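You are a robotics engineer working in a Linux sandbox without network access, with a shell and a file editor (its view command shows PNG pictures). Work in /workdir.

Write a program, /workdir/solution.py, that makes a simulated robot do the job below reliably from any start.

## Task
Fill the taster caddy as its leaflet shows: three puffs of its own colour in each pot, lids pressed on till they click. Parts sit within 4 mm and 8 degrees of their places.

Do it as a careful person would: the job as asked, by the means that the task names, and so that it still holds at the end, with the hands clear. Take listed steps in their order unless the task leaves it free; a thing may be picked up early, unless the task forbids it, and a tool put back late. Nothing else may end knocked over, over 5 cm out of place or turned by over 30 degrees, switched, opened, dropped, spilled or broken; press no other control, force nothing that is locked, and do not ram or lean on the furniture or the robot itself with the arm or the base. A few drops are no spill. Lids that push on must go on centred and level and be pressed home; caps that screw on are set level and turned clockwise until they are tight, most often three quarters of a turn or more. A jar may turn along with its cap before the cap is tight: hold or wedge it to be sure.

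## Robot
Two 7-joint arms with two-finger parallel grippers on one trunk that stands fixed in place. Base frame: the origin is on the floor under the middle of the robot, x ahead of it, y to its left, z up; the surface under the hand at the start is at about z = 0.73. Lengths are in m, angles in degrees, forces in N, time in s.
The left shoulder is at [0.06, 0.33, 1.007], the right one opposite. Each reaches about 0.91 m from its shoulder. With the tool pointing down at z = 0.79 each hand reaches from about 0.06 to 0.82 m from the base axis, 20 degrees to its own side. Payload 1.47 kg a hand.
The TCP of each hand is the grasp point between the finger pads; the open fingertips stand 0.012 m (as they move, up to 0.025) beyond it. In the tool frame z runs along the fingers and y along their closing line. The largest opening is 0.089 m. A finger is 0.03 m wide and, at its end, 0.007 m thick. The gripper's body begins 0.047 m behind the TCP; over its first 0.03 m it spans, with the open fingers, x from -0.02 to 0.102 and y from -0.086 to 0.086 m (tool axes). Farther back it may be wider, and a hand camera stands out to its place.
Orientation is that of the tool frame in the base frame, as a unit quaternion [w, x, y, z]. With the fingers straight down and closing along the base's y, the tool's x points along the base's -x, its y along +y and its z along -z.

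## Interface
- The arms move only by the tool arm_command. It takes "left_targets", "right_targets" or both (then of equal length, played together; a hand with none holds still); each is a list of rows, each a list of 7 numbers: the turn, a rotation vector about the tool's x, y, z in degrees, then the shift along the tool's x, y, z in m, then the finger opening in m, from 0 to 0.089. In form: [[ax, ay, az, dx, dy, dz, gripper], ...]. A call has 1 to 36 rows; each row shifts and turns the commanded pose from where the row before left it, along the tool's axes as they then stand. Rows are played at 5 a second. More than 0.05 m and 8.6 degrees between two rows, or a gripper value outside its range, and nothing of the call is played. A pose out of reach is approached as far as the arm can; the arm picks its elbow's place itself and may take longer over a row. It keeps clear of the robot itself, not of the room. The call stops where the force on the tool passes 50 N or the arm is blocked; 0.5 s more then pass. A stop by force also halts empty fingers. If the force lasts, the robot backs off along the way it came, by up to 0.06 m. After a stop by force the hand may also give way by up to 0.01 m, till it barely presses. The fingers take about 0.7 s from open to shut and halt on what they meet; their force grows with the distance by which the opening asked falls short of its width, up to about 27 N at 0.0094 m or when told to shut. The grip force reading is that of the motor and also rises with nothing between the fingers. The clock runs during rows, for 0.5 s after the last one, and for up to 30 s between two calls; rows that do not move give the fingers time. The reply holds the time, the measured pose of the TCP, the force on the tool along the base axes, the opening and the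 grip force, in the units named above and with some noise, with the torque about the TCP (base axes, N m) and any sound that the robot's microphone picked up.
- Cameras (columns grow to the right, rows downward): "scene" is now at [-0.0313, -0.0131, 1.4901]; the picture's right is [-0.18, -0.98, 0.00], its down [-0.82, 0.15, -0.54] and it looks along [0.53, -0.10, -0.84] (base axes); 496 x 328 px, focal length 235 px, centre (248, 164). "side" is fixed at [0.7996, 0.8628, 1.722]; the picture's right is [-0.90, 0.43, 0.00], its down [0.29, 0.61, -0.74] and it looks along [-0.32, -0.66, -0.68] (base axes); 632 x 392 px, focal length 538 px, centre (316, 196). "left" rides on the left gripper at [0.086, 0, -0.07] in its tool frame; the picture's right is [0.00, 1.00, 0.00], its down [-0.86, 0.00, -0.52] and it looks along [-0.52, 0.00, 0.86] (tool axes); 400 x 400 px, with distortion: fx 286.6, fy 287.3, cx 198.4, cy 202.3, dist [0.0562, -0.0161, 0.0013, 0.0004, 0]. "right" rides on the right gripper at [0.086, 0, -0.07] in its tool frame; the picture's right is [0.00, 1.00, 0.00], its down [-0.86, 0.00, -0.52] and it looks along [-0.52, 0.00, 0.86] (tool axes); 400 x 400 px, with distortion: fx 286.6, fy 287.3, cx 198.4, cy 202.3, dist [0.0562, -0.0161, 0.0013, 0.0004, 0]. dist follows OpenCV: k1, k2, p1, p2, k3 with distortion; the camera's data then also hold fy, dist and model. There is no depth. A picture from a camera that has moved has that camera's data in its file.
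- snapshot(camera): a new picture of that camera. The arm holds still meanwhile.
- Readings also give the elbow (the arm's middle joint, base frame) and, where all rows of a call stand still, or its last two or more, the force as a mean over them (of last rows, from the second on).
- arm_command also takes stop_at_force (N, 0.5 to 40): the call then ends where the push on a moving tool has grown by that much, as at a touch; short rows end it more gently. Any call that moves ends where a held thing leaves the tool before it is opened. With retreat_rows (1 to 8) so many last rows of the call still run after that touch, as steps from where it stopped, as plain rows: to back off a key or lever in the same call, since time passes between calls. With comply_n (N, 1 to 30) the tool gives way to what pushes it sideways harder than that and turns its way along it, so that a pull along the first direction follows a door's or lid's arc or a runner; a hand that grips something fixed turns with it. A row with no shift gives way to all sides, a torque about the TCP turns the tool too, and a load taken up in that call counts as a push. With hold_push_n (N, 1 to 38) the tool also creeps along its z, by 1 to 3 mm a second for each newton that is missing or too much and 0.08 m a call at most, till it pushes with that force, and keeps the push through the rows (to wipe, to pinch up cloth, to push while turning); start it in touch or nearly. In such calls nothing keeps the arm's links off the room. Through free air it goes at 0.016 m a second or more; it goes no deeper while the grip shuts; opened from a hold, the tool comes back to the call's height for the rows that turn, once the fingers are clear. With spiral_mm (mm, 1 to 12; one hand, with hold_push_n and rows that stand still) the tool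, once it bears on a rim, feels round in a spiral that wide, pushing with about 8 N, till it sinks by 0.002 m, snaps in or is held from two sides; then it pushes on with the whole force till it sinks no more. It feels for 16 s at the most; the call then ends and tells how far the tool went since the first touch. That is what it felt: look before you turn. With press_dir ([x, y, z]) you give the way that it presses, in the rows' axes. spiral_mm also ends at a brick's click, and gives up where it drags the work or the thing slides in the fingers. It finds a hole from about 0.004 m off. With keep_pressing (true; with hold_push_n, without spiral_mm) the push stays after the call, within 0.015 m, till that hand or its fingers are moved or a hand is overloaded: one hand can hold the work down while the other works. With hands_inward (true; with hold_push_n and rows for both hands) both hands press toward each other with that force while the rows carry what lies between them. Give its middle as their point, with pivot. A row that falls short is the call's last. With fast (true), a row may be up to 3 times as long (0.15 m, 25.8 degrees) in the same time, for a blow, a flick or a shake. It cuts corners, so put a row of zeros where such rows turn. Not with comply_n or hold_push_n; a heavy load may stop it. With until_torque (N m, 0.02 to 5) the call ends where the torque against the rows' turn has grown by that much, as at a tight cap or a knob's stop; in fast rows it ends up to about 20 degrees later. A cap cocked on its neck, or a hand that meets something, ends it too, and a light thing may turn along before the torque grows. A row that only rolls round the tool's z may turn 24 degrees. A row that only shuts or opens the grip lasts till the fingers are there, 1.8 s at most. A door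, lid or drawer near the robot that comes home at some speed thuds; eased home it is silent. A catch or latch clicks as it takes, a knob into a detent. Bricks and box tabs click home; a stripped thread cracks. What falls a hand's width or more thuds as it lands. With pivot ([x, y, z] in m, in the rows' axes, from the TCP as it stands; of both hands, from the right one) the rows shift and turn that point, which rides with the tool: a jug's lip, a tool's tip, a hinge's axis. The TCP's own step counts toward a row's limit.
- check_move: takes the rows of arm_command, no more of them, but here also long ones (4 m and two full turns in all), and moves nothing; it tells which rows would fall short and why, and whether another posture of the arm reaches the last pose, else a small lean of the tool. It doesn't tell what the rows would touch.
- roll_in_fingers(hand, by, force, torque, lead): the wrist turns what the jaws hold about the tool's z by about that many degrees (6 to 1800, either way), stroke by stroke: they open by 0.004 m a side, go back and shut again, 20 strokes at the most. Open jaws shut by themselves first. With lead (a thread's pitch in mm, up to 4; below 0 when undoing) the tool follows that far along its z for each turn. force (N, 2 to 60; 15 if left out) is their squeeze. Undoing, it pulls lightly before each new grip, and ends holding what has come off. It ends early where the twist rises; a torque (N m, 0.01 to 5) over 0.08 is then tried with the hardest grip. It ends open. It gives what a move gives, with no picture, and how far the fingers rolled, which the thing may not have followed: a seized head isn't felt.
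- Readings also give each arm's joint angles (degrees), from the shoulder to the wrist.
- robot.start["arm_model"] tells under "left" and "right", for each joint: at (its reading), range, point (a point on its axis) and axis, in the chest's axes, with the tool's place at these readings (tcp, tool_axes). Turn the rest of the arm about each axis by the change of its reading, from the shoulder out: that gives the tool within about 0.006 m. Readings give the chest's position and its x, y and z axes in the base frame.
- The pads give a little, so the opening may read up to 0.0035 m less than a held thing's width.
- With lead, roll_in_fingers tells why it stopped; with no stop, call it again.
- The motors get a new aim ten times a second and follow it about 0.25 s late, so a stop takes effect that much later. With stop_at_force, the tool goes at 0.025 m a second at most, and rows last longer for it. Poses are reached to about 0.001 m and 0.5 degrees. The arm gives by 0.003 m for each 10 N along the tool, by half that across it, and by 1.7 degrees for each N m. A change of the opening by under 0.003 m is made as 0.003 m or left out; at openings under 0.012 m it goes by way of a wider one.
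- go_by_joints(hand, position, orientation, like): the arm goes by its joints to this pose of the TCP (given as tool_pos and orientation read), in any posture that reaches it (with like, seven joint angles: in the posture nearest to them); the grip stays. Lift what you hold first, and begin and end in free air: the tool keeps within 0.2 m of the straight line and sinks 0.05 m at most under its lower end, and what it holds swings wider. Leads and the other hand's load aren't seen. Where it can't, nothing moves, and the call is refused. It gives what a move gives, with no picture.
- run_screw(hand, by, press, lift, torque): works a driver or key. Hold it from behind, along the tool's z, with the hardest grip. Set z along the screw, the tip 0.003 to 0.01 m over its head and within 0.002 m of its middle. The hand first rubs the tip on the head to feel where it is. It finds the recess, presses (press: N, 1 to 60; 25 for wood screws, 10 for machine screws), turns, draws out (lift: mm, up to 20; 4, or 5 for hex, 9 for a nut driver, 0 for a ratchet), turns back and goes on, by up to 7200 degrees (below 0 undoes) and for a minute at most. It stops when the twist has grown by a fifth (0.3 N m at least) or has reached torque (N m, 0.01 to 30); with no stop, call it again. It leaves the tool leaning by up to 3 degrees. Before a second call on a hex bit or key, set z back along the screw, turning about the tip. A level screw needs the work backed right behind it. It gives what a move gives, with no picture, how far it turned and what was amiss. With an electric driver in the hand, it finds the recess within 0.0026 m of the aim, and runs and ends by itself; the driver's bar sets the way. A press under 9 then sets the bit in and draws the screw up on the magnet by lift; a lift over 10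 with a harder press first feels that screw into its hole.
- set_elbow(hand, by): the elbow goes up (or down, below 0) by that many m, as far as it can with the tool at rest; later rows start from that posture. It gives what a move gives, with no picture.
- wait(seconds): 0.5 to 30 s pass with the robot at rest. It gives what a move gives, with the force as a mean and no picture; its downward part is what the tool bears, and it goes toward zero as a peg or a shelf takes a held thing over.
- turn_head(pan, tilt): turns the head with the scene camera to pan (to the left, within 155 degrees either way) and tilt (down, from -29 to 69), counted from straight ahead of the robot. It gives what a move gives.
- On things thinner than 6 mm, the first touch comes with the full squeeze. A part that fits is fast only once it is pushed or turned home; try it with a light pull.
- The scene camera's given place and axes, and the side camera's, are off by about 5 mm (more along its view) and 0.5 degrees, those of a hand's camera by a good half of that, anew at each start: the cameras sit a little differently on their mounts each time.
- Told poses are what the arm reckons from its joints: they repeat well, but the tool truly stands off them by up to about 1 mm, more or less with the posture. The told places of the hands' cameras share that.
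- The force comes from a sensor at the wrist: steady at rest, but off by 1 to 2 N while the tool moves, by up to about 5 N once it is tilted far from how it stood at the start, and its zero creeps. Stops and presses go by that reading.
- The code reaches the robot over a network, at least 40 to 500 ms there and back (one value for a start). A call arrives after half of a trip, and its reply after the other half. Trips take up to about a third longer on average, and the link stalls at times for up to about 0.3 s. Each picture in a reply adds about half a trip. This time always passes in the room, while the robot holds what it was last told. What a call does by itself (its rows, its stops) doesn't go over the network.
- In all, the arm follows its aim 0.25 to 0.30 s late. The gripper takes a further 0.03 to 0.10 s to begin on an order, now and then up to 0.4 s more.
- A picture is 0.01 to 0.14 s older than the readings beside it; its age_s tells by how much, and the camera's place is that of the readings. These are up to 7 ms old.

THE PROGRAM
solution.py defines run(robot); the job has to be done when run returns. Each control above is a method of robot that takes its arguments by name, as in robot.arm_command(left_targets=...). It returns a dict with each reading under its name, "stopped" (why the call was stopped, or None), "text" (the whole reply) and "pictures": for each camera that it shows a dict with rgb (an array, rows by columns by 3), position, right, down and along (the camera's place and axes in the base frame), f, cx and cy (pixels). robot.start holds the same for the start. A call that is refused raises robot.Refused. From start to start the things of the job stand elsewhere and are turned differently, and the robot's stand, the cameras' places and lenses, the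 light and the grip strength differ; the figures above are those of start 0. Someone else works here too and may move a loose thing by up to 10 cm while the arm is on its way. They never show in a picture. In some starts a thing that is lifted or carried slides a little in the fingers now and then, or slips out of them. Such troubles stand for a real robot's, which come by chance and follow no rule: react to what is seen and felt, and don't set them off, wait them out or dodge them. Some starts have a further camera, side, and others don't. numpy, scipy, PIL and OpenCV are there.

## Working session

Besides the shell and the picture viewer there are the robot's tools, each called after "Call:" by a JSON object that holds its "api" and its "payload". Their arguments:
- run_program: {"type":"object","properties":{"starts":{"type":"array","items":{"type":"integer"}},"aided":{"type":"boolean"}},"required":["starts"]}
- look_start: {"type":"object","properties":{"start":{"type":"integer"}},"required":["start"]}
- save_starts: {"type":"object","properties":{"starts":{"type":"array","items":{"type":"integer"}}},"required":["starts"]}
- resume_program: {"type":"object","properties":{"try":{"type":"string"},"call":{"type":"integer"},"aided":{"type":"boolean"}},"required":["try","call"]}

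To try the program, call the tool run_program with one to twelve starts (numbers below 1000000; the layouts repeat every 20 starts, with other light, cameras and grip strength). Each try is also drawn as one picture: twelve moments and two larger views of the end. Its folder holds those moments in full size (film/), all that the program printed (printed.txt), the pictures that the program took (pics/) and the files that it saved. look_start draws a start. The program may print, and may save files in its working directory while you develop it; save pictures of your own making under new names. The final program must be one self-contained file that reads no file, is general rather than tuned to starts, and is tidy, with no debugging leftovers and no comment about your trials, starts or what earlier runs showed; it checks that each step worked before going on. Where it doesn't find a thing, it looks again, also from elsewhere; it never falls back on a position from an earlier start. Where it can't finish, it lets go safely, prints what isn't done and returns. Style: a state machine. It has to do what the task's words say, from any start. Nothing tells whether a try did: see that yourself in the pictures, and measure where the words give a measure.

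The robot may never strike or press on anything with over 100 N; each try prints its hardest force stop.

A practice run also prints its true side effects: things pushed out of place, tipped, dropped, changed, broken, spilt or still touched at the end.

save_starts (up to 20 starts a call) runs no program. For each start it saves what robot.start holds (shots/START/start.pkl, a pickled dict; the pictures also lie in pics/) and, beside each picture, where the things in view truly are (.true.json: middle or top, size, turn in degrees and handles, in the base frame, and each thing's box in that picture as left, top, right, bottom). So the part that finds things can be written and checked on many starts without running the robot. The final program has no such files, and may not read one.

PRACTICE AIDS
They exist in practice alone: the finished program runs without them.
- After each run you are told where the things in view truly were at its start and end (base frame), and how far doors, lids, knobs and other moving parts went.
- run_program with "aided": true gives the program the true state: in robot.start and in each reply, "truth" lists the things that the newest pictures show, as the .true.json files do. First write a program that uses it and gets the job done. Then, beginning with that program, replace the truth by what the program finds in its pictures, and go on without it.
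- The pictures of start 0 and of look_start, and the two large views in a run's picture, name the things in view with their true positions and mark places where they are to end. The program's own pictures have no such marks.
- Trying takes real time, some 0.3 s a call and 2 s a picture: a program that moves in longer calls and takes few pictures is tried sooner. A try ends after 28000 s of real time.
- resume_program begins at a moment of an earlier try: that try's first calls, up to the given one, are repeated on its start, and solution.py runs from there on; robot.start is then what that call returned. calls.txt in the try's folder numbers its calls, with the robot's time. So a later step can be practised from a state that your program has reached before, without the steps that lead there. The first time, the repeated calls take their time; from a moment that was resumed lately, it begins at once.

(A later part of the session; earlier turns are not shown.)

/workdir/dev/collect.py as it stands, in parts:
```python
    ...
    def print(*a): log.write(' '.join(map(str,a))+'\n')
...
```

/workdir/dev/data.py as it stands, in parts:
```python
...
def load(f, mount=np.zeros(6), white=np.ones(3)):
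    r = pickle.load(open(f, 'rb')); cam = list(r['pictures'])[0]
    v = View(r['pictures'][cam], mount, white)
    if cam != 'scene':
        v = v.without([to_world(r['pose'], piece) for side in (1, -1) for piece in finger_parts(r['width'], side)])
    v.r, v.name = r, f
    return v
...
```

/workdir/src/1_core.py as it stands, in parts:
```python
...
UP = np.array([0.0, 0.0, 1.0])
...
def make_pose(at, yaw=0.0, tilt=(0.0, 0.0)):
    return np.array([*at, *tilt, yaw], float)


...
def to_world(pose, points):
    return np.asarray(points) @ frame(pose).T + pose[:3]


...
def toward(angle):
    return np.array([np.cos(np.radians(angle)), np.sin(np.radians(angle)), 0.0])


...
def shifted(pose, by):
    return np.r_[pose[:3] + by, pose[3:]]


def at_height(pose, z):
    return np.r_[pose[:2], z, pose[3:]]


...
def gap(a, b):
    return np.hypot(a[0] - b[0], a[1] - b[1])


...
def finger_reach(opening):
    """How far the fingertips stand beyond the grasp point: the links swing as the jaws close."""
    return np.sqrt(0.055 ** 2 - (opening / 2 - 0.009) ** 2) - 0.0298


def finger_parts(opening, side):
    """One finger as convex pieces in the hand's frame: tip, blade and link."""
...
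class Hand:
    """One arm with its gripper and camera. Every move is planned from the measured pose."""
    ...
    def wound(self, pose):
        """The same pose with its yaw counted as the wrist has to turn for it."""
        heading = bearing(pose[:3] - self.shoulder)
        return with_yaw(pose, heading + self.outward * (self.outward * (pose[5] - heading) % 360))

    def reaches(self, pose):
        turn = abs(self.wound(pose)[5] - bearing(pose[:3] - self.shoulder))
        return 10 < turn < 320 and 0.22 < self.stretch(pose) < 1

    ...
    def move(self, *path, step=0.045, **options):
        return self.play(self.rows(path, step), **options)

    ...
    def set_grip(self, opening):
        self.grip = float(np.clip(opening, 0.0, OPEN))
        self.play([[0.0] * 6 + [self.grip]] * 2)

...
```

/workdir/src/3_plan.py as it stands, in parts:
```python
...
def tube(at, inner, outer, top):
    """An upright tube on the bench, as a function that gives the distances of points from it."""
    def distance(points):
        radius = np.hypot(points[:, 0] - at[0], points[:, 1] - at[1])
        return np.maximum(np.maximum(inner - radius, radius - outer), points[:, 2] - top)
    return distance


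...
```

```bash
cd /workdir && cat src/4_job.py
```

```text
# ---------------------------------------------------------------- the job

class State(Enum):
    FIND_CADDY = auto()
    CALIBRATE = auto()
    SURVEY = auto()
    CHOOSE = auto()
    LOCATE = auto()
    SEARCH = auto()
    GRASP = auto()
    CARRY = auto()
    INSERT = auto()
    CHECK = auto()
    PRESS = auto()
    RECOVER = auto()
    DONE = auto()
    GIVEN_UP = auto()


class Setback(Exception):
    """A step that didn't go as planned."""


class Job:
    """The state machine: each state is the method of the same name, and returns the next state."""

    TRIES = 8

    def __init__(self, robot):
        self.robot, self.bench = robot, Bench()
        self.hands = [Hand(robot, 'right'), Hand(robot, 'left')]
        self.hand = self.hands[0]
        self.part = self.hold = self.stance = None
        self.views, self.refuted, self.setbacks = [], [], 0

    def run(self):
        state = State.FIND_CADDY
        while state not in (State.DONE, State.GIVEN_UP):
            try:
                state = getattr(self, state.name.lower())()
            except (Setback, self.robot.Refused) as setback:
                self.setbacks += 1
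                print(f'{state.name}, {self.part or "the caddy"}: {setback}')
                state = State.RECOVER if self.setbacks < 2 * self.TRIES else State.GIVEN_UP
        self.finish()

    # ---- moving

    def follow(self, path, step=0.045):
        """Moves along a path, and minds the held part on the way."""
        for _ in range(3):
            stopped = self.hand.move(*path, step=step)
            self.mind_hold()
            if not stopped:
                return
            if 'left the tool' not in stopped:
                raise Setback('the hand met something')

    def mind_hold(self):
        if self.hold is not None:
            self.part.pose = compose(self.hand.pose, self.hold)
            if self.hand.width < self.hand.grip + 0.0008:
                self.hold = None
                raise Setback('it slipped out of the fingers')

    def route(self, goal):
        goal = self.hand.wound(goal)
        if self.bench.caddy is None:
            return [at_height(pose, max(pose[2], 1.0)) for pose in (self.hand.pose, goal)] + [goal]
        return self.bench.route(self.hand, goal, None if self.hold is None else self.part)

    def go(self, goal):
        """Takes the working hand to a pose over the things on the way; tells whether the arm can do that."""
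        path = self.route(goal)
        if not self.hand.can_follow(path):
            return False
        self.follow(path)
        return True

    def park(self):
        self.follow(self.route(make_pose([0.34, 0.47 * self.hand.outward, 1.0], 50 * self.hand.outward)))

    def use(self, hand):
        if hand is not self.hand:
            self.park()
            self.hand = hand

    def nearest(self, *places):
        """The hands, the better one for these places first."""
        return sorted(self.hands, key=lambda hand: max(gap(hand.shoulder, at) for at in places) - 0.15 * (hand is self.hand))

    def rise(self, by):
        self.follow([self.hand.drawn_in(shifted(self.hand.pose, by * UP))], step=0.02)

    # ---- looking

    def unhidden(self, view, subject=None):
        """The view without what other parts hide of the subject."""
        limit = np.inf if subject is None else np.linalg.norm(subject.pose[:3] - view.at)
        return view.without([part.points() for part in self.bench.known(subject)
                             if np.linalg.norm(part.pose[:3] - view.at) < limit], margin=2)

    def fit_caddy(self, views, guess):
        fit = Fit(CADDY, [self.unhidden(view) for view in views], guess, TURNED)
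        return fit.pose if fit.support.min() > 0.55 and fit.count.min() >= 20 else None

    def spot_caddy(self, view, features):
        """The best fit of the caddy to a purple patch of its size, or None."""
        fits = [Fit(features, [view], make_pose([*(middle - 0.012 * toward(way))[:2], CADDY_FLOOR], way), TURNED, 0.016)
                for area, middle, yaw, length in patches(view, 'purple', CADDY_FLOOR + 0.01)
                if 0.018 < area < 0.042 and 0.2 < length < 0.29 for way in (yaw, yaw + 180)]
        return max(fits, key=lambda fit: fit.count[0], default=None)

    def notice(self, view):
        """Takes from a view the places of things that are not known yet."""
        bench = self.bench
        for area, middle, _, _ in patches(view, 'pink', BOARD + 0.03)[:bench.bowl is None]:
            fit = Fit(RIM, [view], make_pose([*middle[:2], BOARD]), FLAT, 0.03)
            if area > 0.025 and fit.support[0] > 0.3:
                bench.bowl = fit.pose
        for part in bench.parts:
            if part.pose is None:
                part.pose = next(iter(part.spot(view, lambda centres: self.may_lie(part, view, centres))), None)
                if part.kind is SIGNS and part.pose is not None:
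                    bench.holder = part.pose

    def may_lie(self, part, view, centres):
        """At which of these places it is worth looking for the part in this view."""
        bench = self.bench
        taken = [(other.pose, 0.8 * (other.kind.radius + part.kind.radius)) for other in bench.known()
                 if other.colour == part.colour and other.kind is not SIGNS and not (other.placed and part.kind is LIDS)]
        taken += [(pose, 0.012) for pose in self.refuted if part is self.part]
        allowed = bench.within(centres, WORKSPACE)
        for pose, radius in taken:
            allowed &= tube(pose, -1, radius, np.inf)(centres) > 0
        if part.kind is PUFFS:
            allowed &= np.linalg.norm(centres - view.at, axis=1) < 0.32
            if part is not self.part:
                allowed &= bench.bowl is not None and tube(bench.bowl, -1, 0.085, np.inf)(centres) < 0
            elif bench.holder is not None:
                allowed &= block(bench.holder, (-0.02, 0.02), (-0.05, 0.05), np.inf)(centres) > 0
        return allowed

    def scan(self, missing, near, distance, most):
        """Looks from one place after another, the likeliest first, while something is missing."""
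        cells = to_world(self.bench.board, grid(*(np.arange(*span, 0.03) for span in WORKSPACE), [0.0]))
        chance = np.ones(len(cells)) if near is None else np.exp(-np.hypot(*(cells - near[:3])[:, :2].T) / 0.1)
        options, sights = [], []
        for target in to_world(self.bench.board, grid((-0.15, -0.03, 0.09), np.arange(-0.42, 0.43, 0.105), [0.0])):
            hand = min(self.hands, key=lambda hand: gap(hand.shoulder, target))
            for turn in (20, 80, 140, 260):
                pose = viewpoint(target, bearing(target - hand.shoulder) + hand.outward * turn, 40, distance, 25)
                ahead, aside, up = (to_local(pose, cells) - CAMERA).T
                if hand.reaches(pose) and clearance(to_world(pose, hand_points(OPEN)), self.bench.solids()) > 0.02:
                    options.append((hand, pose))
                    sights.append((0.15 * -up < ahead) & (ahead < -0.85 * up) & (np.abs(aside) < -0.48 * up))
        sights = np.array(sights)
        for _ in range(most):
            if not missing():
                return
            effort = [(1 if hand is self.hand else 3) + abs(hand.wound(pose)[5] - hand.pose[5]) / 400 for hand, pose in options]
            best = np.argmax(sights @ chance / effort)
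            self.use(options[best][0])
            if self.go(options[best][1]):
                self.notice(self.hand.look())
                chance[sights[best]] *= 0.1
            sights[best] = False

    def measure(self, part):
        """Fits the part's pose to close views from two sides; tells whether it is still where it was thought to be."""
        self.use(self.nearest(part.pose)[0])
        self.views, yaws, pose = [], [], part.pose
        for outlook in self.bench.outlooks(self.hand, part):
            if all(abs(wrap(outlook[5] - yaw)) > 55 for yaw in yaws) and self.go(outlook):
                yaws.append(outlook[5])
                view = self.unhidden(self.hand.look(), part)
                fitted = part.fit(self.views + [view], pose)
                if fitted is not None:
                    self.views, pose = self.views + [view], fitted
                if len(self.views) == 2 or len(yaws) - len(self.views) == 2:
                    break
        if self.views:
            part.pose = pose
        return len(self.views) == 2 or len(self.views) == len(yaws) > 0

    def look_in_pot(self, colour):
        """The poses of the puffs in a pot, seen from above."""
        pot = self.bench.pots[colour]
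        for turn in (0, -40, 40, -80, 80):
            pose = viewpoint(pot.pose, self.hand.pose[5] + turn, 14, 0.16, 12)
            if self.hand.reaches(pose) and self.go(pose):
                return puffs_in(self.hand.look(), pot)
        raise Setback('no view into the pot')

    # ---- states

    def find_caddy(self):
        """Clears the view and looks round for the caddy with the head camera."""
        for self.hand in self.hands:
            self.park()
        for pan, tilt in ((0, 57), (-25, 55), (25, 55), (0, 40), (0, 68)):
            self.robot.turn_head(pan=pan, tilt=tilt)
            view = View(self.robot.snapshot(camera='scene')['pictures']['scene'])
            view.balance(white_point(view))
            fit = self.spot_caddy(view, CADDY)
            if fit is not None:
                self.bench.board = self.bench.caddy = with_yaw(fit.pose, wrap(2 * fit.pose[5]) / 2)
                return State.CALIBRATE
        raise Setback('it is not in sight')

    def calibrate(self):
        """Learns each hand camera's colour cast and its place on the hand from the dots in the wells."""
        for hand in self.hands[::-1]:
            self.use(hand)
            views, pose = [], self.bench.caddy
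            for yaw, *where in ((5, 22, 0.27, 22), (5, 38, 0.2, 20), (90, 12, 0.19, 22), (180, 22, 0.2, 22), (120, 38, 0.21, 22)):
                if self.go(viewpoint(pose, hand.outward * yaw, *where)):
                    views.append(hand.look())
                    if len(views) == 1:
                        hand.white = white_point(views[0])
                        views[0].balance(hand.white)
                        pose = getattr(self.spot_caddy(views[0], DOTS), 'pose', pose)
            fit = Fit(DOTS, views, pose, [0.02, 0.02, 0.0007, 0.1, 0.1, 5], 0.01, remount=True)
            if len(views) < 3 or fit.support.min() < 0.6:
                raise Setback('the dots in the wells were not seen clearly')
            hand.mount = fit.mount
            self.bench.board = self.bench.caddy = make_pose([*fit.pose[:2], CADDY_FLOOR], fit.pose[5])
        return State.SURVEY

    def survey(self):
        """Finds the bowl and all parts."""
        bench = self.bench
        self.scan(lambda: bench.bowl is None or any(p.pose is None for p in bench.parts if p.kind is not PUFFS), None, 0.33, 24)
        self.scan(lambda: any(puff.pose is None for puff in bench.puffs), bench.bowl, 0.23, 5)
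        return State.CHOOSE

    def choose(self):
        """Takes up the next part in the leaflet's order."""
        self.part = next((part for part in self.bench.parts if not part.placed), None)
        self.refuted, self.setbacks = [], 0
        return State.DONE if self.part is None else State.LOCATE

    def locate(self):
        """Measures where the part is now."""
        part = self.part
        if part.pose is None:
            return State.SEARCH
        if not self.measure(part):
            self.setbacks += 1
            return State.SEARCH
        if part.kind is PUFFS or not self.bench.is_seated(part):
            return State.GRASP
        if part.kind is LIDS:
            return State.PRESS
        part.placed = True
        return State.CHOOSE

    def search(self):
        """Looks for a part that is not where it was."""
        part, near = self.part, self.part.pose
        part.pose = None
        if near is not None and self.setbacks > 1:
            self.refuted.append(near)
        if self.setbacks < self.TRIES:
            self.scan(lambda: part.pose is None, near, 0.23 if part.kind is PUFFS else 0.3, 30)
        return State.GIVEN_UP if part.pose is None else State.LOCATE

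    def grasp(self):
        """Looks once more from just above, then goes down and grips."""
        part, kind = self.part, self.part.kind
        hand, grasp = self.bench.plan_grasp(self.nearest(part.pose, self.bench.caddy), part)
        if hand is None:
            raise Setback('no way to grip it')
        self.use(hand)
        hand.set_grip(kind.width + 0.013)
        if not self.go(hand.drawn_in(shifted(grasp, (kind.depth + 0.035) * UP))):
            raise Setback('the arm does not get there')
        if kind is not SIGNS:
            fitted = part.fit(self.views + [self.unhidden(hand.look(), part)], part.pose)
            if fitted is None:
                raise Setback('it is no longer there')
            grasp, part.pose = shifted(grasp, fitted[:3] - part.pose[:3]), fitted
        hand.settle(shifted(grasp, (kind.depth + 0.006) * UP))
        if hand.feel(grasp, step=0.002, force=4) > 0.002:
            raise Setback('the fingers met something')
        hand.settle(grasp)
        hand.set_grip(kind.ask)
        if not kind.ask + 0.0008 < hand.width < kind.width + 0.004:
            raise Setback('it is not between the fingers')
        self.hold = relative(hand.pose, part.pose)
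        self.hold[1] = 0.0
        if kind is not SIGNS:
            self.hold[5] = 0.0
        self.rise(0.025)
        return State.CARRY

    def carry(self):
        """Brings the part over its place and sees how both truly stand."""
        bench, hand, part = self.bench, self.hand, self.part
        for _ in range(3):
            room, stance = bench.stance_to_place(hand, part, self.hold)
            if stance is None or not self.go(hand.drawn_in(shifted(stance, (part.kind.entry + 0.014) * UP))):
                raise Setback('the arm does not get to its place')
            view = hand.look()
            if part.kind in (POTS, LIDS):
                hold = part.fit([view.seen_from(hand.pose)], self.hold, (0.004, 0.0003, 0.004, 1, 4, 0.05))
                if hold is None:
                    raise Setback('it is not seen in the fingers')
                LOG('   inhand', ((hold - self.hold)[:3] * 1e3).round(1), (hold - self.hold)[3:5].round(1))
                if np.linalg.norm(hold[:3] - self.hold[:3]) > 0.004 or slope(hold - self.hold) > 3:
                    self.hold = hold
                self.mind_hold()
            if part.kind in (POTS, SIGNS):
                caddy = self.fit_caddy([view], bench.caddy)
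                if caddy is None:
                    raise Setback('the caddy is not where it was')
                bench.move_caddy(caddy)
            else:
                pot = bench.pots[part.colour]
                fitted = pot.fit([self.unhidden(view, pot)], pot.pose, FLAT)
                if fitted is None:
                    raise Setback('the pot is not where it was')
                pot.pose = fitted
            room, self.stance = bench.stance_to_place(hand, part, self.hold)
            if self.stance is not None and gap(self.stance, stance) < 0.004 and abs(self.stance[5] - stance[5]) < 15:
                return State.INSERT
        raise Setback('its place does not keep still')

    def insert(self):
        """Lowers the part gently into its place, feeling round if it catches, and lets go."""
        hand, kind = self.hand, self.part.kind
        step = 0.002 if kind is SIGNS else 0.001
        offsets = [(0, 0), (1, 0), (-1, 0), (0, 1), (0, -1), (2, 0), (-2, 0), (3, 0), (-3, 0)]
        for ahead, aside in offsets:
            goal = shifted(self.stance, step * ahead * toward(self.stance[5]) + 0.001 * aside * toward(self.stance[5] + 90))
            hand.settle(shifted(goal, (kind.entry + 0.003) * UP))
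            hand.feel(goal if kind is PUFFS else shifted(goal, -0.002 * UP))
            self.mind_hold()
            if hand.pose[2] < goal[2] + 0.003:
                self.hold = None
                hand.set_grip(kind.release)
                self.rise(kind.depth + 0.024)
                return State.CHECK
            self.rise(0.004)
        raise Setback('it does not go into its place')

    def check(self):
        """Sees whether the part has arrived."""
        part = self.part
        if part.kind is not PUFFS:
            part.pose = self.bench.seat(part)
            return State.LOCATE
        self.look_in_pot(part.colour)
        part.pose = make_pose([*part.pose[:2], self.bench.pots[part.colour].pose[2] - 0.006])
        part.placed = True
        return State.CHOOSE

    def press(self):
        """Presses the lid in its middle, harder step by step, till it clicks."""
        lid = self.part
        pose = make_pose(self.bench.seat(lid)[:3] + (LIDS.half + finger_reach(0.016)) * UP)
        self.use(next((hand for hand in self.nearest(pose) if hand.stretch(pose) < 0.97), self.nearest(pose)[0]))
        hand = self.hand
        hand.set_grip(0.016)
        room, pose = self.bench.best_stance(hand, [with_yaw(pose, yaw) for yaw in range(0, 360, 10)], 0.016, self.bench.solids(lid))
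        if pose is None or not self.go(shifted(pose, 0.012 * UP)):
            raise Setback('the arm does not get there')
        hand.settle(shifted(pose, 0.006 * UP))
        idle, hand.heard, pushed = hand.force, '', np.zeros(3)
        hand.feel(shifted(pose, -0.004 * UP))
        while 'snap' not in hand.heard and hand.force[2] - idle[2] < 40 and pushed[2] > -0.03:
            by = np.r_[0.00025 * (hand.force - idle)[:2], -0.0025]
            hand.nudge(by)
            pushed += by
        hand.nudge(0.012 * UP - pushed)
        if 'snap' not in hand.heard:
            raise Setback('no click')
        lid.pose, lid.placed = shifted(self.bench.seat(lid), -0.002 * UP), True
        return State.CHOOSE

    def recover(self):
        """Gets the hand free after a setback and starts the step anew."""
        if self.part is None:
            return State.FIND_CADDY if self.setbacks < 3 else State.GIVEN_UP
        if self.hold is not None:
            return State.CARRY if self.setbacks < 3 else State.GIVEN_UP
        self.hand.set_grip(max(self.hand.grip, self.part.kind.release))
        self.rise(0.04)
        if self.part.pose is not None:
            self.part.pose = make_pose([*self.part.pose[:2], self.bench.floor(self.part.pose[None, :3])[0] + self.part.kind.half], self.part.pose[5])
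        return State.LOCATE if self.setbacks < self.TRIES else State.GIVEN_UP

    def finish(self):
        self.hold = None
        self.park()
        left = [str(part) for part in self.bench.parts if not part.placed]
        print('Not in place: ' + ', '.join(left) if left else 'The caddy is filled.')


def puffs_in(view, pot):
    return []


def run(robot):
    Job(robot).run()
```

```bash
cd /workdir && cat dev/hook.py dev/data.py dev/show.py; ls; ls dev
```

```text
# ---- development hook
import pickle as _pickle, builtins as _b, traceback as _tb, time as _time
np.set_printoptions(suppress=True, linewidth=200)
_NAMES = {('pot', 'yellow'): 'cheese pot', ('pot', 'red'): 'chilli pot', ('pot', 'green'): 'seaweed pot',
          ('puff', 'yellow'): 'cheese puff', ('puff', 'red'): 'chilli puff', ('puff', 'green'): 'seaweed puff',
          ('lid', 'yellow'): 'yellow pot lid', ('lid', 'red'): 'red pot lid', ('lid', 'green'): 'green pot lid', ('sign', 'red'): 'taster sign'}
class _Spy:
    def __init__(s, robot):
        s._r = robot; s.start = robot.start; s.Refused = robot.Refused; s.calls = 0; s.job = None; s.state = ''; s.truth = []; s.clock = 0
        s.log = open('log.txt', 'w', buffering=1); s.shots = open('shots.pkl', 'wb'); s.n = 0; s.seen = {}; s.jlog = open('joints.txt', 'w', buffering=1)
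    def say(s, *a): s.log.write(f'[{s.calls} {s.clock:.0f}s] ' + ' '.join(map(str, a)) + '\n')
    def __getattr__(s, name):
        f = getattr(s._r, name)
        def call(**k):
            s.calls += 1
            r = f(**k); s.clock = r.get('clock', s.clock)
            if name in ('arm_command', 'go_by_joints') and s.job:
                h = s.job.hand; s.jlog.write(f"{s.calls} {name[0]} {h.side} {r[h.side + '_tool_pos']} {r[h.side + '_joint angles']} {r[h.side + '_gripper_width']} {r[h.side + '_finger_force']} {r[h.side + '_wrist_force']}\n")
            if r.get('heard'): s.say('   heard', r['heard'])
            if r.get('stopped') and 'as much as was asked' not in r['stopped']: s.say('   stopped', r['stopped'][:70], 'w', s.job.hand.width)
            if name == 'check_move' and 'fall short' in r['text']: s.say('   check', r['text'][:260].replace('\n', ' '))
            if name == 'snapshot':
                t = r.get('truth') or []; t = t['things'] if isinstance(t, dict) else t
                s.truth = t; j = s.job; h = j.hand; s.n += 1
                for a in t:
                    if 'puff' not in a['name']:
                        o = s.seen.get(a['name'])
                        if o and np.linalg.norm(np.subtract(o, a['centre'])) > 0.004 and not (j.part and _NAMES[j.part.kind.name, j.part.colour] == a['name'] and (j.hold is not None or s.state in ('LOCATE', 'CHECK') and s.after_insert)):
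                            s.say('   MOVED', a['name'], o, '->', a['centre'], 'tilt', a['tilt'])
                        s.seen[a['name']] = a['centre']
                _pickle.dump(dict(n=s.n, call=s.calls, cam=k['camera'], pictures=r['pictures'], truth=t, pose=h.pose, width=h.width, side=h.side, mount=h.mount, white=h.white, state=s.state,
                                  part=j.part and j.bench.parts.index(j.part), hold=j.hold, poses=[(p.pose, p.placed) for p in j.bench.parts], caddy=j.bench.caddy, bowl=j.bench.bowl), s.shots); s.shots.flush()
            return r
        return call
    after_insert = False
    def error(s, part):
        if part is None or part.pose is None: return ''
        c = [a for a in s.truth if a['name'] == _NAMES[part.kind.name, part.colour]]
        if not c: return f'at {part.pose.round(3)}'
        a = min(c, key=lambda a: np.linalg.norm(part.pose[:3] - a['centre']))
        return f"at {part.pose[:3].round(4)} err {((part.pose[:3] - a['centre']) * 1e3).round(1)} tilt {slope(part.pose):.0f}/{a['tilt']}"
def run(robot):
    spy = _Spy(robot); job = spy.job = Job(spy)
    def say(*a):
        spy.say('!!', *a)
    globals()['print'] = say; globals()['LOG'] = spy.say
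    def wrap_state(name):
        f = getattr(job, name)
        def g():
            spy.state = name.upper(); r = f()
            if name == 'insert': spy.after_insert = True
            if name in ('choose', 'grasp'): spy.after_insert = False
            extra = ''
            if name in ('locate', 'carry', 'check', 'search'): extra = spy.error(job.part)
            if name == 'carry' and job.part.kind in (LIDS, PUFFS): extra += ' | pot ' + spy.error(job.bench.pots[job.part.colour])
            if name in ('grasp', 'carry') and job.hold is not None: extra += f' {job.hand.side} hand {job.hand.pose[3:].round()} w {job.hand.width} hold {(job.hold[:3] * 1e3).round(1)} {job.hold[3:].round(1)}'
            if name == 'check' and job.part.kind is PUFFS:
                pot = [a for a in spy.truth if a['name'] == _NAMES['pot', job.part.colour]]
                if pot: extra = 'IN ' + ' '.join(f"{((np.subtract(a['centre'], pot[0]['centre'])) * 1e3).round().astype(int)}t{a['tilt']}" for a in spy.truth if 'puff' in a['name'] and gap(a['centre'], pot[0]['centre']) < 0.03)
            if name == 'survey': extra = ' '.join(str(p) for p in job.bench.parts if p.pose is None) + f' bowl {job.bench.bowl is not None} pics {spy.n}'
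            if name != 'choose': spy.say(name, job.part or '', '->', r.name, f'#{spy.n}', extra)
            return r
        setattr(job, name, g)
    for st in State:
        if hasattr(job, st.name.lower()): wrap_state(st.name.lower())
    feel = Hand.feel
    def feel2(h, pose, **k):
        r = feel(h, pose, **k); spy.say('   feel', ((h.pose - pose)[:3] * 1e3).round(1), 'f', h.force); return r
    Hand.feel = feel2
    try: job.run()
    except Exception:
        spy.say(_tb.format_exc()); _b.print('CRASH', _tb.format_exc()[-300:])
    spy.say('end', spy.n, 'pictures'); _b.print(sum(p.placed for p in job.bench.parts), 'of 16')
import sys, glob, pickle, numpy as np, cv2, os
src = ''.join(open(f).read() for f in sorted(glob.glob('/workdir/src/*.py')))
exec(compile(src, 'src', 'exec'))
np.set_printoptions(suppress=True, linewidth=170)
def white_of(rgb):
    top = rgb.max(-1); pale = (top - rgb.min(-1) < 0.3 * top) & (top < 250)
    pale &= top > np.percentile(top[pale], 50)
    w = np.median(rgb[pale] / rgb[pale].mean(-1, keepdims=True), 0)
    return w
def load(f, mount=np.zeros(6), white=np.ones(3)):
    r = pickle.load(open(f, 'rb')); cam = list(r['pictures'])[0]
    v = View(r['pictures'][cam], mount, white)
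    if cam != 'scene':
        v = v.without([to_world(r['pose'], piece) for side in (1, -1) for piece in finger_parts(r['width'], side)])
    v.r, v.name = r, f
    return v
def truth(run):
    T = {}
    for f in sorted(glob.glob(run + '/*.pkl')):
        for t in pickle.load(open(f, 'rb')).get('truth') or []:
            T[t['name'] if 'puff' not in t['name'] else (t['name'], round(t['centre'][0], 2), round(t['centre'][1], 2))] = t
    return T
RUNS = sorted(glob.glob('/workdir/runs/009_*'), key=lambda s: int(s.split('start')[-1]))
def tile(ims, cols, out):
    h = max(i.shape[0] for i in ims); w = max(i.shape[1] for i in ims)
    ims = [cv2.copyMakeBorder(i, 0, h - i.shape[0], 0, w - i.shape[1], 0) for i in ims]
    while len(ims) % cols: ims.append(np.zeros_like(ims[0]))
    cv2.imwrite(out, np.vstack([np.hstack(ims[i:i + cols]) for i in range(0, len(ims), cols)])[..., ::-1])
def draw(v, feats, pose, centre, half=45, zoom=4, gain=None, fit=None):
    c = v.project(np.array(centre[:3])); x0, y0 = (c - half).round().astype(int)
    M = np.float32([[zoom, 0, (-x0 + .5) * zoom - .5], [0, zoom, (-y0 + .5) * zoom - .5]])
    im = cv2.warpAffine(v.rgb * (0.55 + 0.45 * v.free[..., None]), M, (2 * half * zoom,) * 2, flags=cv2.INTER_CUBIC)
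    im = np.clip(im * (gain or 220 / max(np.percentile(im, 98), 40)), 0, 255).astype(np.uint8)
    for f in feats:
        pts = f.outline(pose, v)[0]
        if not len(pts): continue
        for q in v.project(to_world(pose, pts)) @ M[:, :2].T + M[:, 2]: cv2.circle(im, tuple(int(round(a)) for a in q), 1, (0, 255, 255), -1)
        for q in f.match(pose, v, 2.5)[2] @ M[:, :2].T + M[:, 2]: cv2.circle(im, tuple(int(round(a)) for a in q), 1, (255, 0, 255), -1)
    return im[::-1, ::-1].copy()
def label(im, text):
    cv2.putText(im, text, (3, 12), 0, 0.42, (0, 0, 0), 3); cv2.putText(im, text, (3, 12), 0, 0.42, (255, 255, 0), 1); return im
def calib(run):
    p = run + '/cal.npz'
    return dict(np.load(p))
def loadc(f):
    C = calib(os.path.dirname(f)); v = load(f); s = v.r['side']
    v.remount(C[s]); v.balance(C[s + 'w']); return v
def shots(run):
    out = []
    with open(f'/workdir/runs/{run}/shots.pkl', 'rb') as f:
        while True:
            try: out.append(pickle.load(f))
            except EOFError: return out
def view_of(r):
    v = View(r['pictures'][r['cam']], r['mount'], r['white']) if r['cam'] != 'scene' else View(r['pictures']['scene'])
    if r['cam'] != 'scene': v = v.without([to_world(r['pose'], piece) for side in (1, -1) for piece in finger_parts(r['width'], side)])
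    v.r = r; return v
def show(run, ns, cols=4, out='/tmp/v/m.png', scale=1):
    S = {r['n']: r for r in shots(run)}
    tile([label(cv2.resize(S[n]['pictures'][S[n]['cam']]['rgb'][::-1, ::-1], None, fx=scale, fy=scale, interpolation=cv2.INTER_AREA if scale < 1 else cv2.INTER_CUBIC).copy(), f"{n} {S[n]['state']}") for n in ns], cols, out)
import sys
exec(open('/workdir/dev/data.py').read())
show(sys.argv[1], [int(a) for a in sys.argv[2].split(',')], int(sys.argv[3]) if len(sys.argv) > 3 else 4, scale=float(sys.argv[4]) if len(sys.argv) > 4 else 1)
build.sh
dev
pics
runs
shots
solution.py
src
start0
base.py
collect.py
data.py
exp1.py
fix0.npy
hook.py
m1.py
m2.py
m3.py
m4.py
meas.py
mont.py
show.py
```

```bash
cd /workdir && ls pics /tmp/v runs | head -120; cat dev/exp1.py; cat runs/015_start3/printed.txt | tail -40
```

```text
/tmp/v:
a.png
b.png
c.png
f_rt3_29_chill.png
f_rt3_30_chill.png
f_rt6_25_chill.png
f_rt7_06_yello.png
f_t14_22_yello.png
f_t14_26_yello.png
f_t14_30_red p.png
f_t14_35_yello.png
f_t16_26_red p.png
f_t16_30_red p.png
f_t17_26_red p.png
f_t19_21_chees.png
f_t33_10_chill.png
f_t33_26_green.png
m.png

pics:
m.png
m2.png
scenes0.png
scenes1.png

runs:
002_start13
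003_start0
004_start0
005_start0
006_start0
007_start0
009_start1
009_start14
009_start16
009_start17
009_start19
009_start3
009_start33
009_start5
009_start6
009_start7
010_start0
010_start3
011_start3
012_start3
013_start3
014_start3
014_start5
015_start0
015_start3

def run(robot):
    log=open('log.txt','w',buffering=1)
    def say(*a): log.write(' '.join(map(str,a))+'\n')
    np.set_printoptions(suppress=True)
    R, L = Hand(robot,'right'), Hand(robot,'left')
    def go(H,p,z=0.87):
        p=H.wound(p); return H.move(at_height(H.pose,max(z,H.pose[2])),at_height(p,max(z,p[2])),p)
    def truth(name):
        t=robot.snapshot(camera='left')['truth']; return [a for a in t if name in a['name']]
    go(R,make_pose([0.34,-0.47,1.0],-50),1.0)
    b=np.mean([a['centre'] for a in robot.start['truth'] if 'puff' in a['name']] or [[.5,.3,0]],0); rng=np.random.default_rng(int(b[1]*1e4))
    dead=[]; L.set_grip(0.024)
    for rnd in range(22):
        go(L,make_pose([*b[:2],0.93],30)); P=truth('puff')
        if rnd==0: b=np.mean([a['centre'] for a in P],0)
        yaw0=rng.uniform(20,280)
        for a in P:
            c=np.array(a['centre'])
            if any(gap(c,d)<0.02 for d in dead) or a['tilt']>5: continue
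            depth=rng.uniform(6,13.5); yaw=yaw0+rng.uniform(-20,20); dy=rng.uniform(-1,1)
            g=L.wound(make_pose([*(c+dy*1e-3*toward(yaw+90))[:2],0.758-depth*1e-3+finger_reach(0.0145)],yaw))
            if not L.reaches(g): continue
            L.grip=0.024; go(L,shifted(g,0.002*UP),0.795); L.move(g)
            if np.abs(L.pose-g)[:3].max()>0.002: say('off',(L.pose-g).round(4)); continue
            d=(0.758+finger_reach(.0145)-L.pose[2])*1e3
            L.set_grip(0.0125); w,f=L.width,L.squeeze; L.set_grip(0.0125)
            bad=L.width<0.0135 or max(f,L.squeeze)>9
            say('S',round(d,1),round(yaw),round((yaw-a['yaw'])%180),round(dy,1),w,f,L.width,L.squeeze,'BAD' if bad else '')
            if L.width<0.0135: dead.append(c)
            L.set_grip(0.024)
    go(L,make_pose([*b[:2],0.93],30)); truth('puff')
10 of 16
```

```bash
cd /workdir && cat runs/015_start3/log.txt | grep -v feel | cut -c1-220 | tail -70; ls runs/015_start3; python3 - <<'E'
import json,glob
t=json.load(open('shots/0/pics/000_scene.true.json')) if glob.glob('shots/0/pics/000_scene.true.json') else None
print(json.dumps(t)[:2500])
E
```

```text
[77 114s] locate the yellow pot -> GRASP #24 at [ 0.3025 -0.1378  0.7565] err [-0.5  0.2  0.5] tilt 0/0
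[92 134s] grasp the yellow pot -> CARRY #25  right hand [  0.  -0. -30.] w 0.048 hold [ -0.    0.  -28.1] [0.2 0.2 0. ]
[95 138s]    inhand [ 1.1 -0.  -2.8] [0.1 0.4]
[95 138s] carry the yellow pot -> INSERT #26 at [0.4759 0.1954 0.7832] err [-0.1  0.4  1.2] tilt 1/1 right hand [ -1.   0. -20.] w 0.048 hold [ -0.    0.  -28.1] [0.2 0.2 0. ]
[102 148s] insert the yellow pot -> CHECK #26 
[102 148s] check the yellow pot -> LOCATE #26 at [0.4758 0.1962 0.76  ] err [ -0.2   1.2 -22. ] tilt 0/1
[109 160s] locate the yellow pot -> CHOOSE #28 at [0.4757 0.1969 0.7608] err [-1.3 -0.1  0.8] tilt 1/0
[116 175s] locate the red pot -> GRASP #30 at [ 0.5961 -0.2072  0.7564] err [0.1 0.8 0.4] tilt 2/0
[131 197s] grasp the red pot -> CARRY #31  right hand [  2.  -1. -90.] w 0.0484 hold [ -0.3   0.  -27.7] [-1.4 -1.2  0. ]
[134 201s]    inhand [-0.9 -0.2  0.6] [0.7 0.5]
[134 201s] carry the red pot -> INSERT #32 at [0.4765 0.1206 0.7836] err [0.5 1.6 0.6] tilt 0/1 right hand [  2.   0. -30.] w 0.0484 hold [ -0.3   0.  -27.7] [-1.4 -1.2  0. ]
[141 211s] insert the red pot -> CHECK #32 
[141 211s] check the red pot -> LOCATE #32 at [0.4753 0.1203 0.7602] err [ -0.7   1.3 -22.8] tilt 0/1
[147 217s] locate the red pot -> CHOOSE #34 at [0.4757 0.1199 0.7603] err [-0.3 -0.1  0.3] tilt 1/0
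[153 224s] locate the green pot -> GRASP #36 at [ 0.4005 -0.1947  0.7563] err [-0.5  0.3  0.3] tilt 1/0
[168 242s] grasp the green pot -> CARRY #37  right hand [  1.   1. -50.] w 0.0484 hold [ -0.1   0.  -26.8] [-0.7  0.8  0. ]
[171 245s]    inhand [ 0.  -0.3  0.2] [ 1.  -1.1]
[171 245s] carry the green pot -> INSERT #38 at [0.4756 0.0454 0.7851] err [-0.4  0.4  1.1] tilt 0/2 right hand [  0.  -1. -40.] w 0.0484 hold [ -0.1   0.  -26.8] [-0.7  0.8  0. ]
[177 254s] insert the green pot -> CHECK #38 
[177 254s] check the green pot -> LOCATE #38 at [0.4754 0.044  0.7603] err [ -0.6  -1.  -23.7] tilt 0/2
[183 260s] locate the green pot -> CHOOSE #40 at [0.476  0.0436 0.7602] err [-0.   0.6  0.2] tilt 1/0
[190 269s] locate a yellow puff -> GRASP #42 at [0.4392 0.4568 0.7508] err [-0.8 -0.2  0.8] tilt 0/0
[205 287s] grasp a yellow puff -> CARRY #43  left hand [ -0.   0. 100.] w 0.0148 hold [  0.7   0.  -23.8] [-0.1 -0.1  0. ]
[208 290s] carry a yellow puff -> INSERT #44 at [0.465  0.1982 0.8029] err [-0.   0.2  0.9] tilt 0/0 | pot at [0.4759 0.1971 0.7611] err [-1.1  0.1  1.1] tilt 1/0 left hand [ 0.  0. 50.] w 0.0148 hold [  0.7   0.  -23.8]
[212 297s] insert a yellow puff -> CHECK #44 
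[215 299s] check a yellow puff -> CHOOSE #45 IN [-12   1  -6]t0
[221 305s] locate a yellow puff -> GRASP #47 at [0.4665 0.4194 0.7506] err [-0.5  0.4  0.6] tilt 0/0
[236 323s] grasp a yellow puff -> CARRY #48  left hand [-0.  0. 70.] w 0.0148 hold [ -0.2   0.  -24. ] [-0.1  0.3  0. ]
[239 326s] carry a yellow puff -> INSERT #49 at [0.4807 0.206  0.8026] err [-0.3 -0.   0.6] tilt 0/1 | pot at [0.4758 0.1967 0.7611] err [-1.2 -0.3  1.1] tilt 1/0 left hand [ 1. -0. 50.] w 0.0148 hold [ -0.2   0.  -24. ]
[246 335s] insert a yellow puff -> CHECK #49 
[249 337s] check a yellow puff -> CHOOSE #50 IN [-12   1  -6]t0 [ 8  6 -6]t0
[255 343s] locate a yellow puff -> GRASP #52 at [0.3987 0.405  0.7508] err [-0.3  0.   0.8] tilt 0/0
[267 359s] grasp a yellow puff -> CARRY #53  left hand [ -0.  -0. 160.] w 0.0144 hold [  0.1   0.  -24. ] [-0.3  0.2  0. ]
[270 363s] carry a yellow puff -> INSERT #54 at [0.4812 0.1878 0.8019] err [ 0.2 -0.2  0.9] tilt 0/1 | pot at [0.4758 0.1968 0.7611] err [-1.2 -0.2  1.1] tilt 1/0 left hand [ 0. -0. 50.] w 0.0144 hold [  0.1   0.  -24. ]
[277 372s] insert a yellow puff -> CHECK #54 
[280 374s] check a yellow puff -> CHOOSE #55 IN [-12   1  -6]t0 [ 4 -9 -6]t0 [ 8  6 -6]t0
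[286 380s] locate a red puff -> GRASP #57 at [0.431  0.392  0.7503] err [-0.  -0.   0.3] tilt 0/0
[301 397s] grasp a red puff -> CARRY #58  left hand [  0.  -0. 120.] w 0.0148 hold [  0.3   0.  -24.2] [0.5 0.1 0. ]
[304 401s] carry a red puff -> INSERT #59 at [0.4645 0.1204 0.802 ] err [0.5 0.4 1. ] tilt 0/1 | pot at [0.476  0.121  0.7604] err [-0.   1.   0.4] tilt 1/0 left hand [-0. -0. 40.] w 0.014 hold [  0.3   0.  -24.2] [0.5 0
[311 410s] insert a red puff -> CHECK #59 
[314 412s] check a red puff -> CHOOSE #60 IN [-1 -7 -7]t90
[320 418s] locate a red puff -> GRASP #62 at [0.4712 0.3747 0.7507] err [-0.8 -0.3  0.7] tilt 0/0
[332 432s] grasp a red puff -> CARRY #63  left hand [-0.  0. 80.] w 0.0148 hold [  0.8   0.  -24.2] [ 0.1 -0.1  0. ]
[335 435s] !! CARRY, a red puff: the pot is not where it was
[335 435s] recover a red puff -> CARRY #64 
[338 437s] !! CARRY, a red puff: the pot is not where it was
[338 437s] recover a red puff -> CARRY #65 
[341 439s] carry a red puff -> INSERT #66 at [0.4804 0.1304 0.8022] err [-0.6  0.4  1.2] tilt 0/0 | pot at [0.476  0.1207 0.7604] err [-0.   0.7  0.4] tilt 1/0 left hand [-0.  0. 40.] w 0.0148 hold [  0.8   0.  -24.2] [ 
[348 448s] insert a red puff -> CHECK #66 
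[351 450s] check a red puff -> CHOOSE #67 IN [-7 -8 -7]t90 [ 9  0 -7]t90
[357 456s] locate a red puff -> GRASP #69 at [0.4136 0.3468 0.7502] err [-0.4 -0.2  0.2] tilt 0/0
[370 472s] grasp a red puff -> CARRY #70  left hand [10. -6. 60.] w 0.0144 hold [ -1.5   0.  -23.5] [ 0.2 11.7  0. ]
[373 475s] carry a red puff -> INSERT #71 at [0.4803 0.1114 0.8037] err [ 0.3 -0.6  0.7] tilt 1/1 | pot at [0.4766 0.1202 0.7604] err [0.6 0.2 0.4] tilt 1/0 left hand [ 8. -9. 40.] w 0.0144 hold [ -1.5   0.  -23.5] [ 0.2
[380 484s] insert a red puff -> CHECK #71 
[383 486s] check a red puff -> CHOOSE #72 IN [-9 -7 -7]t90 [  6 -10   1]t108 [11  2 -7]t90
[389 492s] locate a green puff -> GRASP #74 at [0.502  0.4437 0.7503] err [ 1.  -0.3  0.3] tilt 0/0
[404 510s] grasp a green puff -> CARRY #75  left hand [ 0. -0. 40.] w 0.0152 hold [ -0.3   0.  -24.5] [-0.1 -0.   0. ]
[407 514s] carry a green puff -> INSERT #76 at [0.4664 0.0457 0.8016] err [ 0.4 -0.3  0.6] tilt 0/0 | pot at [0.4771 0.0435 0.7602] err [1.1 0.5 0.2] tilt 1/0 left hand [ 0.  0. 30.] w 0.0152 hold [ -0.3   0.  -24.5] [-0
[414 524s] insert a green puff -> CHECK #76 
[417 526s] check a green puff -> CHOOSE #77 IN [-10   1  -6]t0
[423 533s] locate a green puff -> GRASP #79 at [0.5221 0.385  0.7503] err [ 0.1 -0.   0.3] tilt 0/0
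[435 549s] grasp a green puff -> CARRY #80  left hand [ -3. -18. 170.] w 0.0144 hold [  2.4   0.  -23.1] [ -0.  -17.9   0. ]
[438 555s] !! CARRY, a green puff: the pot is not where it was
[438 555s] recover a green puff -> CARRY #81 
[441 557s] !! CARRY, a green puff: the pot is not where it was
[441 557s] recover a green puff -> CARRY #82 
[444 558s] !! CARRY, a green puff: the pot is not where it was
[444 558s] recover a green puff -> GIVEN_UP #83 
[445 562s] !! Not in place: a green puff, a green puff, the yellow lid, the red lid, the green lid, the sign
[445 562s] end 83 pictures
calls.txt
film
film.png
joints.txt
log.txt
pics
printed.txt
shots.pkl
solution.py
{"time_s": 0.0, "things": [{"name": "cheese pot", "centre": [0.376, -0.424, 0.753], "size": [0.051, 0.051, 0.036], "yaw": 148.0, "tilt": 15, "foot_top_z": [0.727, 0.779], "box": [329, 154, 343, 170]}, {"name": "cheese puff", "centre": [0.44, 0.357, 0.75], "size": [0.016, 0.016, 0.016], "yaw": 48.0, "tilt": 0, "foot_top_z": [0.742, 0.758]}, {"name": "cheese puff", "centre": [0.399, 0.305, 0.75], "size": [0.016, 0.016, 0.016], "yaw": -173.0, "tilt": 0, "foot_top_z": [0.742, 0.758]}, {"name": "cheese puff", "centre": [0.467, 0.319, 0.75], "size": [0.016, 0.016, 0.016], "yaw": 59.0, "tilt": 0, "foot_top_z": [0.742, 0.758]}, {"name": "chilli pot", "centre": [0.591, -0.352, 0.756], "size": [0.051, 0.051, 0.036], "yaw": 142.0, "tilt": 0, "foot_top_z": [0.738, 0.774], "box": [295, 115, 308, 129]}, {"name": "chilli puff", "centre": [0.431, 0.292, 0.75], "size": [0.016, 0.016, 0.016], "yaw": 155.0, "tilt": 0, "foot_top_z": [0.742, 0.758]}, {"name": "chilli puff", "centre": [0.414, 0.247, 0.75], "size": [0.016, 0.016, 0.016], "yaw": 119.0, "tilt": 0, "foot_top_z": [0.742, 0.758]}, {"name": "chilli puff", "centre": [0.472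, 0.275, 0.75], "size": [0.016, 0.016, 0.016], "yaw": -62.0, "tilt": 0, "foot_top_z": [0.742, 0.758]}, {"name": "seaweed pot", "centre": [0.383, -0.345, 0.756], "size": [0.051, 0.051, 0.036], "yaw": -90.0, "tilt": 0, "foot_top_z": [0.738, 0.774], "box": [309, 155, 324, 171]}, {"name": "seaweed puff", "centre": [0.501, 0.344, 0.75], "size": [0.016, 0.016, 0.016], "yaw": 173.0, "tilt": 0, "foot_top_z": [0.742, 0.758]}, {"name": "seaweed puff", "centre": [0.521, 0.285, 0.75], "size": [0.016, 0.016, 0.016], "yaw": 153.0, "tilt": 0, "foot_top_z": [0.742, 0.758]}, {"name": "seaweed puff", "centre": [0.48, 0.233, 0.75], "size": [0.016, 0.016, 0.016], "yaw": -161.0, "tilt": 0, "foot_top_z": [0.742, 0.758]}, {"name": "taster sign", "centre": [0.574, -0.23, 0.773], "size": [0.07, 0.003, 0.07], "yaw": -90.0, "tilt": 2, "foot_top_z": [0.738, 0.808], "box": [265, 119, 283, 132]}, {"name": "yellow pot lid", "centre": [0.31, -0.02, 0.743], "size": [0.057, 0.057, 0.01], "yaw": -166.0, "tilt": 0, "foot_top_z": [0.738, 0.748], "box": [225, 190, 241, 206]}, {"name": "red pot lid", "centre": [0.473, -0.192, 0.743], "size": [0.057, 0.057, 0.01], "yaw": 165.0, "tilt": 0, "foot_top_z": [0.738, 0.748], "box": [263, 146, 277, 159]}, {"name": "green pot lid", "centre": [0.466, -0.354, 0.743], "size": [0.057, 0.057, 0.01], "yaw": -45.0, "tilt": 0, "foot_top_z": [0.738, 0.748], 
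```

View /workdir/start0/pics/000_side.png

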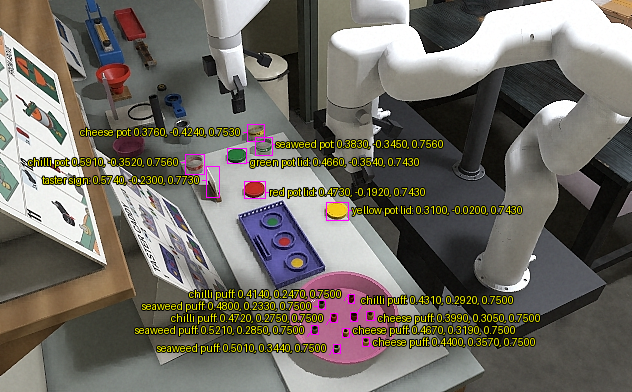

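```bash
cd /workdir && cat > dev/exp1.py <<'E'

def run(robot):
    log=open('log.txt','w',buffering=1)
    def say(*a): log.write(' '.join(map(str,a))+'\n')
    np.set_printoptions(suppress=True)
    R, L = Hand(robot,'right'), Hand(robot,'left')
    def go(H,p,z=0.87):
        p=H.wound(p); return H.move(at_height(H.pose,max(z,H.pose[2])),at_height(p,max(z,p[2])),p)
    def truth(name):
        t=robot.snapshot(camera='left')['truth']; return [a for a in t if name in a['name']]
    go(R,make_pose([0.34,-0.47,1.0],-50),1.0)
    b=np.mean([a['centre'] for a in robot.start['truth'] if 'puff' in a['name']] or [[.5,.3,0]],0); rng=np.random.default_rng(int(b[1]*1e4))
    L.set_grip(0.026); last=[]; b0=None
    for rnd in range(16):
        go(L,make_pose([*b[:2],0.93],30)); P=truth('puff')
        if rnd==0: b=np.mean([a['centre'] for a in P],0)
        for c,txt in last:
            a=min(P,key=lambda a:gap(a['centre'],c)); say('S',txt,a['tilt'],round(gap(a['centre'],c)*1e3,1))
        last=[]
        for a in P:
            c=np.array(a['centre'])
            if a['tilt']>5 or gap(c,b)>0.075: continue
            depth=rng.choice([7,9]); off=rng.choice([0,10,10]); h=rng.choice([11,14,17,21]); rel=rng.choice([16,16,24]); dy=rng.uniform(-.7,.7)
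            sol=[tube(o['centre'],-1,0.009,0.758) for o in P if o is not a]+[tube(b,0.085,1,0.78)]
            opts=[]
            for yaw in range(30,200,10):
                for sg in (1,-1):
                    g=L.wound(make_pose([*(c+dy*1e-3*toward(yaw+90)+sg*off*1e-3*toward(yaw))[:2],0.758-depth*1e-3+finger_reach(0.0145)],yaw))
                    tips=to_world(g,np.vstack([finger_parts(0.026,s)[0] for s in (1,-1)]))
                    if L.reaches(g): opts.append((min(0.004,min(s(tips).min() for s in sol))-1e-6*abs(g[5]-L.pose[5]),g))
            if not opts: continue
            room,g=max(opts,key=lambda o:o[0])
            if room<0.002: continue
            L.grip=0.026; go(L,shifted(g,0.002*UP),0.80); L.move(g)
            if np.abs(L.pose-g)[:3].max()>0.002: say('off',(L.pose-g).round(4)); continue
            L.set_grip(0.0128); z=L.pose[2]
            L.move(shifted(g,0.03*UP),shifted(g,h*1e-3*UP),step=0.02); w,f=L.width,L.squeeze; hh=(L.pose[2]-z)*1e3
            L.set_grip(rel*1e-3); w2=L.width
            L.move(shifted(g,0.035*UP))
            last.append((c,f'{depth} {off} {h} {rel} {hh:.1f} {w} {f} {w2}'))
        if not last: break
E
cat src/1_core.py src/2_vision.py src/3_plan.py dev/exp1.py > solution.py
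```

```text
(no output)
```

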